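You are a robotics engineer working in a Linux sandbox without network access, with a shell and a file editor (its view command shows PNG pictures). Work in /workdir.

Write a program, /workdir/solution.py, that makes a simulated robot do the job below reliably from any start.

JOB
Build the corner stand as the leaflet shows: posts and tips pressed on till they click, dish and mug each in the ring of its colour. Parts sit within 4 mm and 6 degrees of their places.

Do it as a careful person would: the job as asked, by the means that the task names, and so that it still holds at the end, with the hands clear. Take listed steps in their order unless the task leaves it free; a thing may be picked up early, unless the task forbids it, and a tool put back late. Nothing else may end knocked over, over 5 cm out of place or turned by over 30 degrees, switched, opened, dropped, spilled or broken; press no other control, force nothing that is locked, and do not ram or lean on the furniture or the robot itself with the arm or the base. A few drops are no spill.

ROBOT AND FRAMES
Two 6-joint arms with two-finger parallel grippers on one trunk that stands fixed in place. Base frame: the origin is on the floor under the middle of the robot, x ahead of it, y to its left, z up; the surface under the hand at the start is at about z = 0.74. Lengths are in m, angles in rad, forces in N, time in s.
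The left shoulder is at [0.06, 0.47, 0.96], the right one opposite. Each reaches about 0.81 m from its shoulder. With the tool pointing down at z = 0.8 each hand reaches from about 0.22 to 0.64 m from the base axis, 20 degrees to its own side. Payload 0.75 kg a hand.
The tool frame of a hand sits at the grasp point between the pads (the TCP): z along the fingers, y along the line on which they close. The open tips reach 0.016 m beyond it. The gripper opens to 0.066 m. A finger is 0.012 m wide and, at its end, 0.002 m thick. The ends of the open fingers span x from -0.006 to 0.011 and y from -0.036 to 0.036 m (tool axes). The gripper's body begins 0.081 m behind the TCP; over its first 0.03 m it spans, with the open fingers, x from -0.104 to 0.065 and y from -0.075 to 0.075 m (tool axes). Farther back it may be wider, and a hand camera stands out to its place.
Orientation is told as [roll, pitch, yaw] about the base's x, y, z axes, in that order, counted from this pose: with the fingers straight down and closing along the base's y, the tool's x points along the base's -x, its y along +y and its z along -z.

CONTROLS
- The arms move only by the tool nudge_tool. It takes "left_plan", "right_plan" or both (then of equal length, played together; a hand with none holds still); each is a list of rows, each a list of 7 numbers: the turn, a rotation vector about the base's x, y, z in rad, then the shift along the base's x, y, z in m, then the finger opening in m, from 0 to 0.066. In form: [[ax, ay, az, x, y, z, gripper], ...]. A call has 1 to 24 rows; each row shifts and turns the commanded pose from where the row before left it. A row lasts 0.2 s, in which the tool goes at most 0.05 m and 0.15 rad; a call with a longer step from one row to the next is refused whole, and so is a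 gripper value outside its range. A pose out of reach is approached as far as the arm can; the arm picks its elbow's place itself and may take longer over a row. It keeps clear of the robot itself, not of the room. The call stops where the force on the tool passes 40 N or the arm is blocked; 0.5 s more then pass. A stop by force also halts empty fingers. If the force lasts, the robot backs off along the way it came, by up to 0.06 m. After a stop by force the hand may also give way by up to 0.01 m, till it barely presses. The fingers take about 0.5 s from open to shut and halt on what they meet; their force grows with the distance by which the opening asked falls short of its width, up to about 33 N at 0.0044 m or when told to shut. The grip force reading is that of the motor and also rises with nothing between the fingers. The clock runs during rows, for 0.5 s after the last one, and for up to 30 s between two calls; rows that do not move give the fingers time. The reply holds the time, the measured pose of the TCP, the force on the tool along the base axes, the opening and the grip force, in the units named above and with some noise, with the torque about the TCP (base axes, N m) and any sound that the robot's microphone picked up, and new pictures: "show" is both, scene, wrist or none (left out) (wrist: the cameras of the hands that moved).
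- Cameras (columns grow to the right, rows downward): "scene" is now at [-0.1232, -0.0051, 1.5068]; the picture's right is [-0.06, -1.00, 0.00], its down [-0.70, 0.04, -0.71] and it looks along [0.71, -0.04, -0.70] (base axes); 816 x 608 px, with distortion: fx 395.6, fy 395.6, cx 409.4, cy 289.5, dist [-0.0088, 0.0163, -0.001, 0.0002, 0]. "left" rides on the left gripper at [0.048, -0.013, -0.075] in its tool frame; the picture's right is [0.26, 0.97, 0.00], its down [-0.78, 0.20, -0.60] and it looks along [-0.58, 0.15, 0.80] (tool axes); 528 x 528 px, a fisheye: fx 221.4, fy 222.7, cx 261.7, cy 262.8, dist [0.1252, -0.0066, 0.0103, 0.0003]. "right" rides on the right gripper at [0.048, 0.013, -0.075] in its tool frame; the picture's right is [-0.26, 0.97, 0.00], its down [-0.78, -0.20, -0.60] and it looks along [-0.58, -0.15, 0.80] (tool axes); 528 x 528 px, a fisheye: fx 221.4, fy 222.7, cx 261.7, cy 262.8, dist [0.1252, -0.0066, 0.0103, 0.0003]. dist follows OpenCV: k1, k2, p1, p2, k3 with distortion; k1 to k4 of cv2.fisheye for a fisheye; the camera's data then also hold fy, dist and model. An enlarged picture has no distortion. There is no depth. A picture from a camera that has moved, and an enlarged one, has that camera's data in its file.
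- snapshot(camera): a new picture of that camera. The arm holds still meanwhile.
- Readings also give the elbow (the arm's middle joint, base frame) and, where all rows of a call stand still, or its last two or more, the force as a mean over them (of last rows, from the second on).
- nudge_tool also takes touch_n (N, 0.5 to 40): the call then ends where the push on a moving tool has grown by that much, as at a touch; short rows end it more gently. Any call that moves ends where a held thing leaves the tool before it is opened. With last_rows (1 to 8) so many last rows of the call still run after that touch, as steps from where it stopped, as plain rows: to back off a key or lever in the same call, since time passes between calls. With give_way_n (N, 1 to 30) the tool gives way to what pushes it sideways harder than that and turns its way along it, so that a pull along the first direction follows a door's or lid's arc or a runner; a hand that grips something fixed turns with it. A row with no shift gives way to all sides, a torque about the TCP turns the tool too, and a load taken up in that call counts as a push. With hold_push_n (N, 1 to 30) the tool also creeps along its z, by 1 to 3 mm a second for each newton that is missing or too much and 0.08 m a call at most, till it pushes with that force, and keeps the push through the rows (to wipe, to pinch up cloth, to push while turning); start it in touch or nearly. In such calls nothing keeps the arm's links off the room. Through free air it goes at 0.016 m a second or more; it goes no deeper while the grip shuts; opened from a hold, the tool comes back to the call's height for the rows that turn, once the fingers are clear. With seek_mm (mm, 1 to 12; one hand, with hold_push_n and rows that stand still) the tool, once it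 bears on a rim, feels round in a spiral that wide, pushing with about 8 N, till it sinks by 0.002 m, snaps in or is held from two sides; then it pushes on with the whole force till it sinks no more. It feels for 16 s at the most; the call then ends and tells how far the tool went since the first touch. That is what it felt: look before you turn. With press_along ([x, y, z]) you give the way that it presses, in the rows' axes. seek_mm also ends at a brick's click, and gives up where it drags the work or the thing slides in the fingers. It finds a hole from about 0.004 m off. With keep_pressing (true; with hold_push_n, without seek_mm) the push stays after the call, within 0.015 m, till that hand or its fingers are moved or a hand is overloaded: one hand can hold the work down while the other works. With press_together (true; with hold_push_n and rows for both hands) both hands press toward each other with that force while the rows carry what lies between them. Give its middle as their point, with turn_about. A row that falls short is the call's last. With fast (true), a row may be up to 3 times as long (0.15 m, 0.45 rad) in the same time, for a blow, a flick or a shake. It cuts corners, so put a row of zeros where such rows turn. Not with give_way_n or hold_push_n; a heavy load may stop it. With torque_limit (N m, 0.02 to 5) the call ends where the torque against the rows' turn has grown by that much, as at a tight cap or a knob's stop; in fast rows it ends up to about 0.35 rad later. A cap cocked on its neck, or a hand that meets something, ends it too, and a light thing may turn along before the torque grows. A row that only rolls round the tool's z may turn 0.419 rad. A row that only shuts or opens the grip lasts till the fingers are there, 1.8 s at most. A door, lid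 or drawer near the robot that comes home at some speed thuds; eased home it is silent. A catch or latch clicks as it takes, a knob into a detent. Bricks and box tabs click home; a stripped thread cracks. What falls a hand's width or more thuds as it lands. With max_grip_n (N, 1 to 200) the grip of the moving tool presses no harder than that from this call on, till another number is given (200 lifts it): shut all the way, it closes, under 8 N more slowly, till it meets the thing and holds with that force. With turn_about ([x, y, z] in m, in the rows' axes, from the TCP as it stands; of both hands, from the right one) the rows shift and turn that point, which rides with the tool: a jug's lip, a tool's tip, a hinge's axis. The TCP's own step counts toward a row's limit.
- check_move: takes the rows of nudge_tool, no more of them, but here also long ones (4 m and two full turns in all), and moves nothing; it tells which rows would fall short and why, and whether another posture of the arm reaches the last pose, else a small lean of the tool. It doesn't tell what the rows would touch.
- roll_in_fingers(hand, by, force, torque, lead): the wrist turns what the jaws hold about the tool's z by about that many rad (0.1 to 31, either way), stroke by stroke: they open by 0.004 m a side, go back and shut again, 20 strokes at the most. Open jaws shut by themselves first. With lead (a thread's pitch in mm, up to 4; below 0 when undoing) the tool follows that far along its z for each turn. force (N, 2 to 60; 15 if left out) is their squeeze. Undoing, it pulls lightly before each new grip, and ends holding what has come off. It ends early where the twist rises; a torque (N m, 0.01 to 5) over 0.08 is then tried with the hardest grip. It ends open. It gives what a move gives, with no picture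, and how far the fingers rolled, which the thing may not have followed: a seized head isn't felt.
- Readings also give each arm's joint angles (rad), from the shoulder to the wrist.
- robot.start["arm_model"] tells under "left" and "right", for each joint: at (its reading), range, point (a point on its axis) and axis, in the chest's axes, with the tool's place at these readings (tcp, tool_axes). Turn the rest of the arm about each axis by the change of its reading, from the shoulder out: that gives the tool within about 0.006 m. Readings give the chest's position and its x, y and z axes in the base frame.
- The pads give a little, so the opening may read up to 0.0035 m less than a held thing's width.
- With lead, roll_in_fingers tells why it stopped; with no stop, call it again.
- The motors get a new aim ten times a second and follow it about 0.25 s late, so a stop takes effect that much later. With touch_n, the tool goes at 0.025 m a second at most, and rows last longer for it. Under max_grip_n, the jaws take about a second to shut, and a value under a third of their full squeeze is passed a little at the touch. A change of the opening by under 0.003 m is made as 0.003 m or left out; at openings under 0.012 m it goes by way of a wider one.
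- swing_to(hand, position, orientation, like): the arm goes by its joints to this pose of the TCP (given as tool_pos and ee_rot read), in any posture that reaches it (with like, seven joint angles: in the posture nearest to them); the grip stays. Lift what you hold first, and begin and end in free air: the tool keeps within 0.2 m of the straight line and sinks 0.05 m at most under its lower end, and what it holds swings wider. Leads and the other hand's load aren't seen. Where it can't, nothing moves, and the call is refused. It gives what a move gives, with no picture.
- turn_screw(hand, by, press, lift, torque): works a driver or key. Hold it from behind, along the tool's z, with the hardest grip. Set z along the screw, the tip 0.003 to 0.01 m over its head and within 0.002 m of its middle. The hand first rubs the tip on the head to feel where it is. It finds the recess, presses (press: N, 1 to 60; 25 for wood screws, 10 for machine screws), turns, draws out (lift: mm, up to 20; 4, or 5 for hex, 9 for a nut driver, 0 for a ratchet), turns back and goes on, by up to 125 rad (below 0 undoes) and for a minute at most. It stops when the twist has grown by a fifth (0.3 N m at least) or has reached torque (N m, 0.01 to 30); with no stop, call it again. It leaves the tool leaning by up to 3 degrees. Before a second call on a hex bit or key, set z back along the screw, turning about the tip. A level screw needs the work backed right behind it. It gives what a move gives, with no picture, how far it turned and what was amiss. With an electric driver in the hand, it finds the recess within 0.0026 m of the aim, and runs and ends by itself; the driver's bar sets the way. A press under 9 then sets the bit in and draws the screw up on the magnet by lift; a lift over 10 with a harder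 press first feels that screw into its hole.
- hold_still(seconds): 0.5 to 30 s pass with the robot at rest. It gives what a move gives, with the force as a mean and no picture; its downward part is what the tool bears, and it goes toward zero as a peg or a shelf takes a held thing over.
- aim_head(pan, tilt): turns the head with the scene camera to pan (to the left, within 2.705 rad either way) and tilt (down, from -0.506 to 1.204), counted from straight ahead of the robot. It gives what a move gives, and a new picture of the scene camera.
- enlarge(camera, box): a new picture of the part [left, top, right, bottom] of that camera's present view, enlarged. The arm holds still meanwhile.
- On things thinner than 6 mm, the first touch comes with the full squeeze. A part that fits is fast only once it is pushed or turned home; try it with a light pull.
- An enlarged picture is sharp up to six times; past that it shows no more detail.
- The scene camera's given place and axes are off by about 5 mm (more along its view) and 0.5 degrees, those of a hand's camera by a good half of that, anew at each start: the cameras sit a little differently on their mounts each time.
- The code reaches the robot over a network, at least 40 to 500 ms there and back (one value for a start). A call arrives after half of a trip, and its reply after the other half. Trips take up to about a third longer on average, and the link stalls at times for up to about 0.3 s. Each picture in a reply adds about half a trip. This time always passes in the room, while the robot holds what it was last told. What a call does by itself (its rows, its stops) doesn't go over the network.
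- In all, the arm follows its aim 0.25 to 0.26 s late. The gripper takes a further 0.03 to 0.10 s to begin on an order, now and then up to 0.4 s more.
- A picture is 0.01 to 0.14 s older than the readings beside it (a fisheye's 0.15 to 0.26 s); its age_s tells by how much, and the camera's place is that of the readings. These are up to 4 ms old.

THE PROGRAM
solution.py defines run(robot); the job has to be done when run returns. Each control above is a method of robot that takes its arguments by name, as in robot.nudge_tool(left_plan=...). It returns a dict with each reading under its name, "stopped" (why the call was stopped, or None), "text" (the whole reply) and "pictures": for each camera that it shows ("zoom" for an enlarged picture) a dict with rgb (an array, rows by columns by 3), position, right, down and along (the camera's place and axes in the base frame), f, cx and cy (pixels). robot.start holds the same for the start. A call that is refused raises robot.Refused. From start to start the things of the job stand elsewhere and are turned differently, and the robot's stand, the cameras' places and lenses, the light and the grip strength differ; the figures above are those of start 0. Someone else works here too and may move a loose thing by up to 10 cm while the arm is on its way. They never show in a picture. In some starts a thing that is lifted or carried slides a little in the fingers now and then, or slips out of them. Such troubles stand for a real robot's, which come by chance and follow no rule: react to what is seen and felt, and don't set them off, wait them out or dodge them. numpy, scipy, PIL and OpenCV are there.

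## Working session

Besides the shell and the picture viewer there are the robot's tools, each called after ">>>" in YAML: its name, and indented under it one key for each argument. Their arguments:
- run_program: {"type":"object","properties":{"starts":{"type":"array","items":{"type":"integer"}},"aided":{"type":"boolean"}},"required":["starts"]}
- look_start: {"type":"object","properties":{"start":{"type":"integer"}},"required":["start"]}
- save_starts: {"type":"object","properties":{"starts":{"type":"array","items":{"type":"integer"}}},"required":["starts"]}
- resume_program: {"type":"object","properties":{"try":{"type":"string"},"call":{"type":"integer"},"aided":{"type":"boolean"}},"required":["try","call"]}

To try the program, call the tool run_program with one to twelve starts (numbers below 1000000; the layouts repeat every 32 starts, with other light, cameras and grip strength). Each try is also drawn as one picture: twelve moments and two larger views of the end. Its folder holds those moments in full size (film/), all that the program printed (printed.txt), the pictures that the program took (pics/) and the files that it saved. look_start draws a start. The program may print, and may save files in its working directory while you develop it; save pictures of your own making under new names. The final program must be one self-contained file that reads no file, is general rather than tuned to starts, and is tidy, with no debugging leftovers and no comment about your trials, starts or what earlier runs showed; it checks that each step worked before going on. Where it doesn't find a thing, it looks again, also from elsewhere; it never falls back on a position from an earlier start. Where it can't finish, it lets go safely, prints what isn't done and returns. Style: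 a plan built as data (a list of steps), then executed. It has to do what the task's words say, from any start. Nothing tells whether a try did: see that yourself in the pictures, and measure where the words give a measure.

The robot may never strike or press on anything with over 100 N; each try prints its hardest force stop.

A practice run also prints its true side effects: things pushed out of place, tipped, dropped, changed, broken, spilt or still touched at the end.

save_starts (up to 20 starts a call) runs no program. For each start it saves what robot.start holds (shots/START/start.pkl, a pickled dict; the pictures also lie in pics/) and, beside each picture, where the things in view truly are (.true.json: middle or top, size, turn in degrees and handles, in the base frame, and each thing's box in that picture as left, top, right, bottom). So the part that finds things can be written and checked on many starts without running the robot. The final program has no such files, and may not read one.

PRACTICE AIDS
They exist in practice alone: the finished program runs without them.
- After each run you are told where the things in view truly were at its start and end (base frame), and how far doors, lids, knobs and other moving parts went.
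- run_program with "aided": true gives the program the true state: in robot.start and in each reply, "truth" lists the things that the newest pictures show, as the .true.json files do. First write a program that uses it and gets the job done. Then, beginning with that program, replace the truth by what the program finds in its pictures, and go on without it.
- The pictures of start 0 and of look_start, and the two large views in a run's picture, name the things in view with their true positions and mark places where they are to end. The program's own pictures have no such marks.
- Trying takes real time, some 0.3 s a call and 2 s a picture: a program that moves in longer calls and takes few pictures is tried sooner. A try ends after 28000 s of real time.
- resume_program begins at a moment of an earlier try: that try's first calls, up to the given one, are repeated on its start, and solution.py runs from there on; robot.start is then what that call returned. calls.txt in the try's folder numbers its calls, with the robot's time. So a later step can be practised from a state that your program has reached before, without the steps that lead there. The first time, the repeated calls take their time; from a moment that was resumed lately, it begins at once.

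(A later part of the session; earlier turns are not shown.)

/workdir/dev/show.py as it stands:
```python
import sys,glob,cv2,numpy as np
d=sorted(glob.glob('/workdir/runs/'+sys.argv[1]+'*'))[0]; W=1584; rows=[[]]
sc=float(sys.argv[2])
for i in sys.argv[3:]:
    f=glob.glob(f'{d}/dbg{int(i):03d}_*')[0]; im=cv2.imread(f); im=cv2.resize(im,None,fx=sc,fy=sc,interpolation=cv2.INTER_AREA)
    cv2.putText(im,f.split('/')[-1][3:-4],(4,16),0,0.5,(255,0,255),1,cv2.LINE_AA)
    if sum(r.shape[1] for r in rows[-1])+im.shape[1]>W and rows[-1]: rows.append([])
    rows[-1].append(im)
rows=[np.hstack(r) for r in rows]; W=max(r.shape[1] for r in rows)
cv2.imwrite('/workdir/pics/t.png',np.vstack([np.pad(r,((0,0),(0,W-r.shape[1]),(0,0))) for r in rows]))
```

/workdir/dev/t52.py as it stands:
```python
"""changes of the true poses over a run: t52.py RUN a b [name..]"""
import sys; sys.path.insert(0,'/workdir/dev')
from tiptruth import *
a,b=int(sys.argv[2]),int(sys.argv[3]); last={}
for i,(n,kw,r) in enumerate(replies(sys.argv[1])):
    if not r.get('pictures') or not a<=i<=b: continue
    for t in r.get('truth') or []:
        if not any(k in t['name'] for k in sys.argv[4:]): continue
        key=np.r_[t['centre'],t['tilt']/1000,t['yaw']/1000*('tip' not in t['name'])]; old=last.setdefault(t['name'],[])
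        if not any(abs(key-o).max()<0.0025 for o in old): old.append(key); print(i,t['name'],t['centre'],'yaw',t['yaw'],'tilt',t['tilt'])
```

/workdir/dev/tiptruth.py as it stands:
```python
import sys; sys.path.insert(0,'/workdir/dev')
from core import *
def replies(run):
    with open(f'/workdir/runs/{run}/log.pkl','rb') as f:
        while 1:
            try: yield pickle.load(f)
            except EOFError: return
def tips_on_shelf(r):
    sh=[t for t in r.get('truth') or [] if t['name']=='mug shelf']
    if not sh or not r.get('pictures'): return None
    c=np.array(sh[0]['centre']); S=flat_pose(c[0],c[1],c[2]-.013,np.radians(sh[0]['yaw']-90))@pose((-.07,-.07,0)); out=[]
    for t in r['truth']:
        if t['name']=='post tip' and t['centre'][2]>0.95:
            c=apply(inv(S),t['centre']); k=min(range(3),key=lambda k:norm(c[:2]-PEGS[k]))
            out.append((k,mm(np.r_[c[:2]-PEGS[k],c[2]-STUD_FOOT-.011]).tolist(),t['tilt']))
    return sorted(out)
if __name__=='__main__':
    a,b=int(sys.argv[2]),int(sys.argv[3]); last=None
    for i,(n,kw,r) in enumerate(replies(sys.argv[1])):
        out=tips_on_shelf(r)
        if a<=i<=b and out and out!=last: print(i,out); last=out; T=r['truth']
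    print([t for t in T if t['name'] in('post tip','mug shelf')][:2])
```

```bash
cd /workdir; grep -v LAG runs/048_start4021/dev.log | awk '$1>=251 && $1<=282 || $1>=523 && $1<=575' | grep -E "look#|ways|grasp" | cut -c1-170; python3 dev/t52.py 048_start4021 112 600 post | grep bamboo | head -30
```

```text
251  889   look#29 q [0.77 0.81] hand [-0.2  0.4 -0.2  0.1 -0.1  0. ]  part [-0.2  0.3  1.3] err [-2.4 -1.   1.3] tilt 0
256  906 ways [0.58 0.49]
256  906   look#30 q [0.87 0.66] hand [-0.2  0.  -0.8 -0.1 -0.2 -0. ]  part [ 9.  -1.2 -9.7] err [  0.3  -9.  -12.7] tilt 90
260  914 ways [0.25 0.37]
260  914   look#31 q [0.8  0.18] hand [ 0.2  0.  -0.4 -0.1 -0.   0.1]  part [-5.2 -3.1  0.8] err [ -5.3 -12.8 -15. ] tilt 90
276 1009 ways [0.55 0.52]
276 1010   look#32 q [0.84 0.49] hand [-0.3  0.4 -0.6 -0.2  0.   0.1]  part [ 5.  -0.9 -6.1] err [  0.1  -6.8 -12.5] tilt 90
280 1018 ways [0.34 0.45]
280 1020   look#33 q [0.83 0.28] hand [-0.1  0.  -0.6 -0.1 -0.1  0.1]  part [-1.1 -1.2  1.1] err [  1.9  -5.8 -13.7] tilt 90
529 1784 ways [0.67 0.68]
529 1785   look#66 q [0.77 0.67] hand [ 0.2  0.9  0.2  0.4  0.1 -0. ]  part [ 0.2 -1.3 -1.9] err [-1.7  1.6 -0.6] tilt 90
533 1793 ways [0.67 0.71]
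533 1794   look#67 q [0.8  0.67] hand [ 0.   0.3  0.2 -0.  -0.   0.1]  part [ 0.1  0.2 -0.5] err [-1.6  1.8 -1. ] tilt 90
540 1807   grasp miss [-2.3 -0.9 -1.2  1.1 -0.5 -0.7]
550 1850   look#68 q [0.85 1.  ] hand [-0.8  0.5 -0.9  0.1 -0.1 -0. ] 
554 1859   look#69 q [0.7  0.52] hand [1.2 0.2 1.7 0.5 0.1 0.2]  inhand [ 0.4 -0.9  1.2  0.6  1.1  0.9] err [ 0.9 -1.9 -3.9] tilt 178
559 1871   look#70 q [0.74 0.52] hand [-0.3  0.2  0.1  0.1  0.  -0.1]  inhand [ 0.4  0.2  0.  -0.1  0.3 -0.5] err [ 0.4 -1.8 -3.7] tilt 180
564 1883   look#71 q [0.72 0.56] hand [-0.3  0.5  0.2 -0.1 -0.1 -0.1]  inhand [-0.1  0.   0.   0.   0.1 -0.7] err [-0.6 -0.1 -2.8] tilt 180
575 1915   look#72 q [0.72 0.56] hand [-0.   0.2  0.2  0.1  0.  -0. ]  inhand [ 0.1  0.2 -0.2 -0.1 -0.  -0.3] err [-0.2 -0.5 -3.2] tilt 179
118 bamboo post [0.484, 0.173, 0.807] yaw -138.0 tilt 0
118 bamboo post [0.48, -0.16, 0.792] yaw -90.0 tilt 0
118 bamboo post [0.48, -0.215, 0.792] yaw -90.0 tilt 0
118 bamboo post [0.422, 0.018, 0.749] yaw 44.0 tilt 90
118 bamboo post [0.415, -0.16, 0.792] yaw -90.0 tilt 0
118 bamboo post [0.415, -0.215, 0.792] yaw -90.0 tilt 0
141 bamboo post [0.529, 0.076, 0.854] yaw -126.0 tilt 0
148 bamboo post [0.528, 0.075, 0.833] yaw -126.0 tilt 0
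153 bamboo post [0.528, 0.075, 0.825] yaw -125.0 tilt 0
164 bamboo post [0.529, 0.074, 0.808] yaw -125.0 tilt 1
194 bamboo post [0.384, 0.128, 0.851] yaw -126.0 tilt 0
201 bamboo post [0.384, 0.13, 0.835] yaw -126.0 tilt 0
206 bamboo post [0.385, 0.128, 0.826] yaw -126.0 tilt 0
213 bamboo post [0.385, 0.128, 0.808] yaw -125.0 tilt 1
235 bamboo post [0.385, 0.129, 0.808] yaw -121.0 tilt 0
393 bamboo post [0.484, 0.173, 0.959] yaw -141.0 tilt 4
400 bamboo post [0.486, 0.174, 0.934] yaw -142.0 tilt 1
405 bamboo post [0.486, 0.174, 0.927] yaw -142.0 tilt 0
415 bamboo post [0.485, 0.172, 0.911] yaw -143.0 tilt 1
451 bamboo post [0.529, 0.071, 0.936] yaw 177.0 tilt 2
458 bamboo post [0.528, 0.073, 0.932] yaw 176.0 tilt 0
463 bamboo post [0.527, 0.073, 0.928] yaw 176.0 tilt 0
474 bamboo post [0.529, 0.073, 0.913] yaw 176.0 tilt 1
489 bamboo post [0.529, 0.073, 0.909] yaw 177.0 tilt 0
550 bamboo post [0.386, 0.129, 0.965] yaw -165.0 tilt 178
557 bamboo post [0.383, 0.128, 0.937] yaw -165.0 tilt 180
562 bamboo post [0.384, 0.13, 0.931] yaw -165.0 tilt 180
573 bamboo post [0.387, 0.129, 0.921] yaw -166.0 tilt 179
578 bamboo post [0.386, 0.128, 0.937] yaw -166.0 tilt 179
597 bamboo post [0.386, 0.128, 0.934] yaw -166.0 tilt 179
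```

```bash
cd /workdir; python3 dev/show.py 048_start4021 0.62 30 31 66 67
```

```text
(no output)
```

View /workdir/pics/t.png

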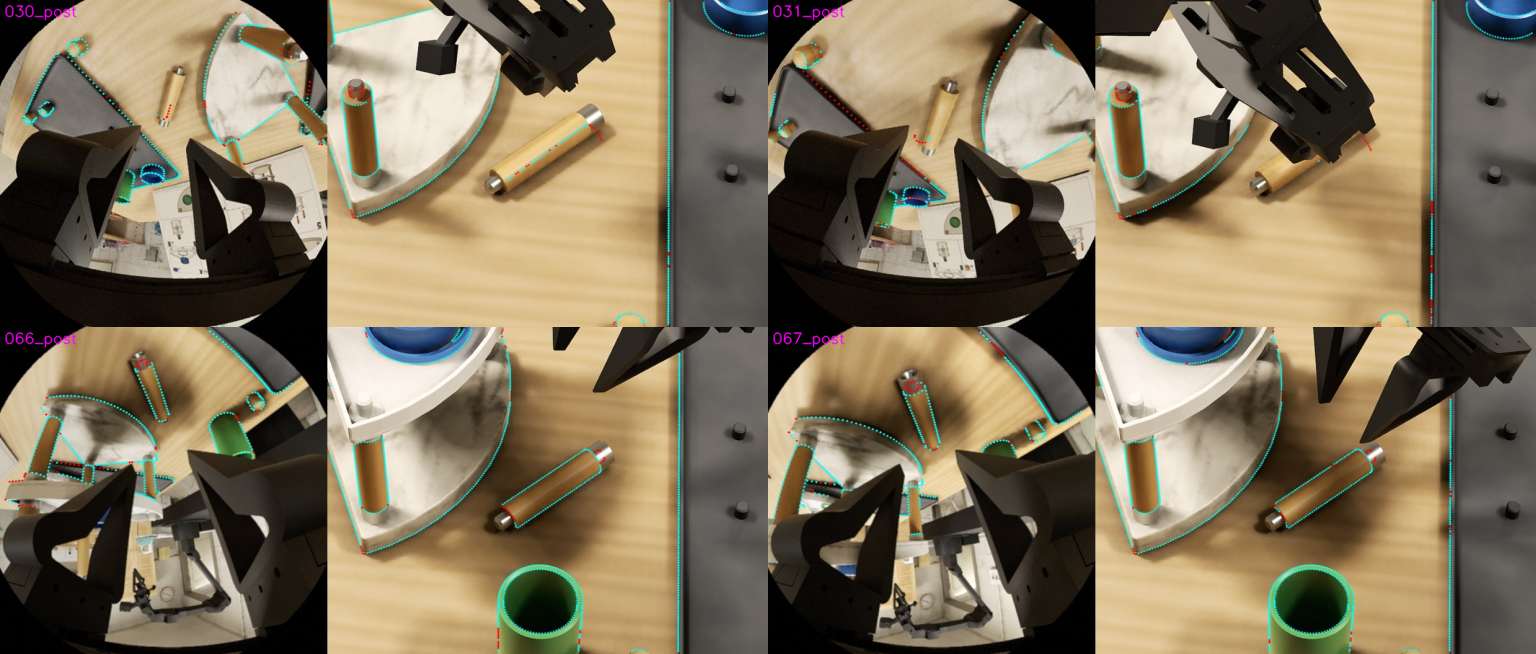

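```bash
cd /workdir; cp -r src old/v14; cat src/a_geom.py; cat dev/sub.py; grep -h DROP runs/048*/dev.log | wc -l; grep DROP runs/048*/dev.log | cut -c1-90
```

```text
"""Builds the corner stand as its leaflet shows.

The job is a list of steps (leaflet_plan) that a Builder carries out in order. Every thing is found by laying a
model of its edges on the pictures; the same pictures show where the soft arms truly are. After each move the
program checks what came of it, and where something is amiss it looks over the table again and plans anew.
"""

import collections
import contextlib
import functools
import itertools
from typing import NamedTuple

import cv2
import numpy as np
from scipy.linalg import block_diag
from scipy.ndimage import gaussian_filter1d
from scipy.spatial import ConvexHull
from scipy.spatial.transform import Rotation


class Trouble(Exception):
    """A step did not go as planned."""


# ----------------------------------------------------------------------------
# Poses (4 x 4 matrices in the base frame)
# ----------------------------------------------------------------------------

X, Y, Z = range(3)
UP = np.array([0.0, 0.0, 1.0])
CUBE = np.array(list(itertools.product((-1, 1), repeat=3)))
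DISC = np.mgrid[-1:1:51j, -1:1:51j].reshape(2, -1).T
inv, norm = np.linalg.inv, np.linalg.norm


def turn(vector):
    return cv2.Rodrigues(np.array(vector, float))[0]


def pose(position=(0, 0, 0), axes=np.eye(3)):
    frames = np.zeros(np.shape(position)[:-1] + (4, 4)) + np.eye(4)
    frames[..., :3, :3], frames[..., :3, 3] = axes, position
    return frames


def about(axis, angles):
    """Turns about the X, Y or Z axis."""
    frames = np.zeros(np.shape(angles) + (4, 4)) + np.eye(4)
    a, b = (axis + 1) % 3, (axis + 2) % 3
    frames[..., a, a] = frames[..., b, b] = np.cos(angles)
    frames[..., b, a], frames[..., a, b] = np.sin(angles), -np.sin(angles)
    return frames


def all_round(count):
    return about(Z, np.arange(count) * 2 * np.pi / count)


def raised(frames, height):
    return pose(np.multiply.outer(height, UP)) @ frames


def apply(frames, points):
    points = np.asarray(points, float)
    if frames.ndim == 2:
        return points @ frames[:3, :3].T + frames[:3, 3]
    return points @ np.swapaxes(frames[:, :3, :3], 1, 2) + frames[:, None, :3, 3]


def twisted(frame, twist):
    """The frame shifted by twist[:3] and turned by twist[3:] about its origin."""
    return pose(frame[:3, 3] + twist[:3], turn(twist[3:]) @ frame[:3, :3])


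def twist_between(start, goal):
    return np.r_[goal[:3, 3] - start[:3, 3], Rotation.from_matrix(goal[:3, :3] @ start[:3, :3].T).as_rotvec()]


def unit(vectors):
    vectors = np.asarray(vectors, float)
    return vectors / np.maximum(norm(vectors, axis=-1, keepdims=True), 1e-12)


def swing(a, b):
    """The shortest turn that takes direction a to direction b."""
    axis = np.cross(a, b)
    return turn(unit(axis) * np.arctan2(norm(axis), np.dot(a, b)))


def spread(shift, tilt, height=None, yaw=None):
    """The covariance of a twist."""
    return np.diag(np.array([shift, shift, shift if height is None else height,
                             tilt, tilt, tilt if yaw is None else yaw]) ** 2)


def sub(path, a, b):
    path='/workdir/'+path; s=open(path).read(); assert s.count(a)==1, (path,s.count(a),a); open(path,'w').write(s.replace(a,b))
def between(path, a, b, new):
    path='/workdir/'+path; s=open(path).read(); i=s.index(a); j=s.index(b,i+1) if b else len(s); open(path,'w').write(s[:i]+new+s[j:])
19
runs/048_start4001/dev.log: 60  303 DROP post [ 0.419 -0.095  0.821]
runs/048_start4001/dev.log:324 1008 DROP dish [ 0.643 -0.238  0.851]
runs/048_start4001/dev.log:765 2153 DROP tip [ 0.299 -0.112  0.988]
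runs/048_start4001/dev.log:957 2762 DROP mug [ 0.538 -0.176  0.903]
runs/048_start4004/dev.log:140  522 DROP post [ 0.428 -0.002  0.804]
runs/048_start4004/dev.log:293  933 DROP soap shelf [0.511 0.364 0.896]
runs/048_start4008/dev.log:212  745 DROP soap shelf [0.461 0.316 0.893]
runs/048_start4008/dev.log:489 1492 DROP mug shelf [0.613 0.329 0.919]
runs/048_start4008/dev.log:634 1957 DROP tip [ 0.413 -0.074  1.004]
runs/048_start4011/dev.log:110  422 DROP post [ 0.529 -0.131  0.804]
runs/048_start4011/dev.log:286  921 DROP dish [ 0.584 -0.161  0.921]
runs/048_start4011/dev.log:403 1274 DROP post [ 0.466 -0.202  0.925]
runs/048_start4011/dev.log:430 1381 DROP tip [ 0.568 -0.079  0.791]
runs/048_start4014/dev.log:115  491 DROP post [ 0.468 -0.113  0.799]
runs/048_start4014/dev.log:191  750 DROP post [ 0.467 -0.227  0.823]
runs/048_start4014/dev.log:320 1139 DROP dish [ 0.552 -0.171  0.9  ]
runs/048_start4014/dev.log:457 1508 DROP post [ 0.401 -0.268  0.861]
runs/048_start4021/dev.log:109  455 DROP post [ 0.467 -0.025  0.799]
runs/048_start4025/dev.log:475 1448 DROP mug shelf [0.58  0.372 0.994]
```

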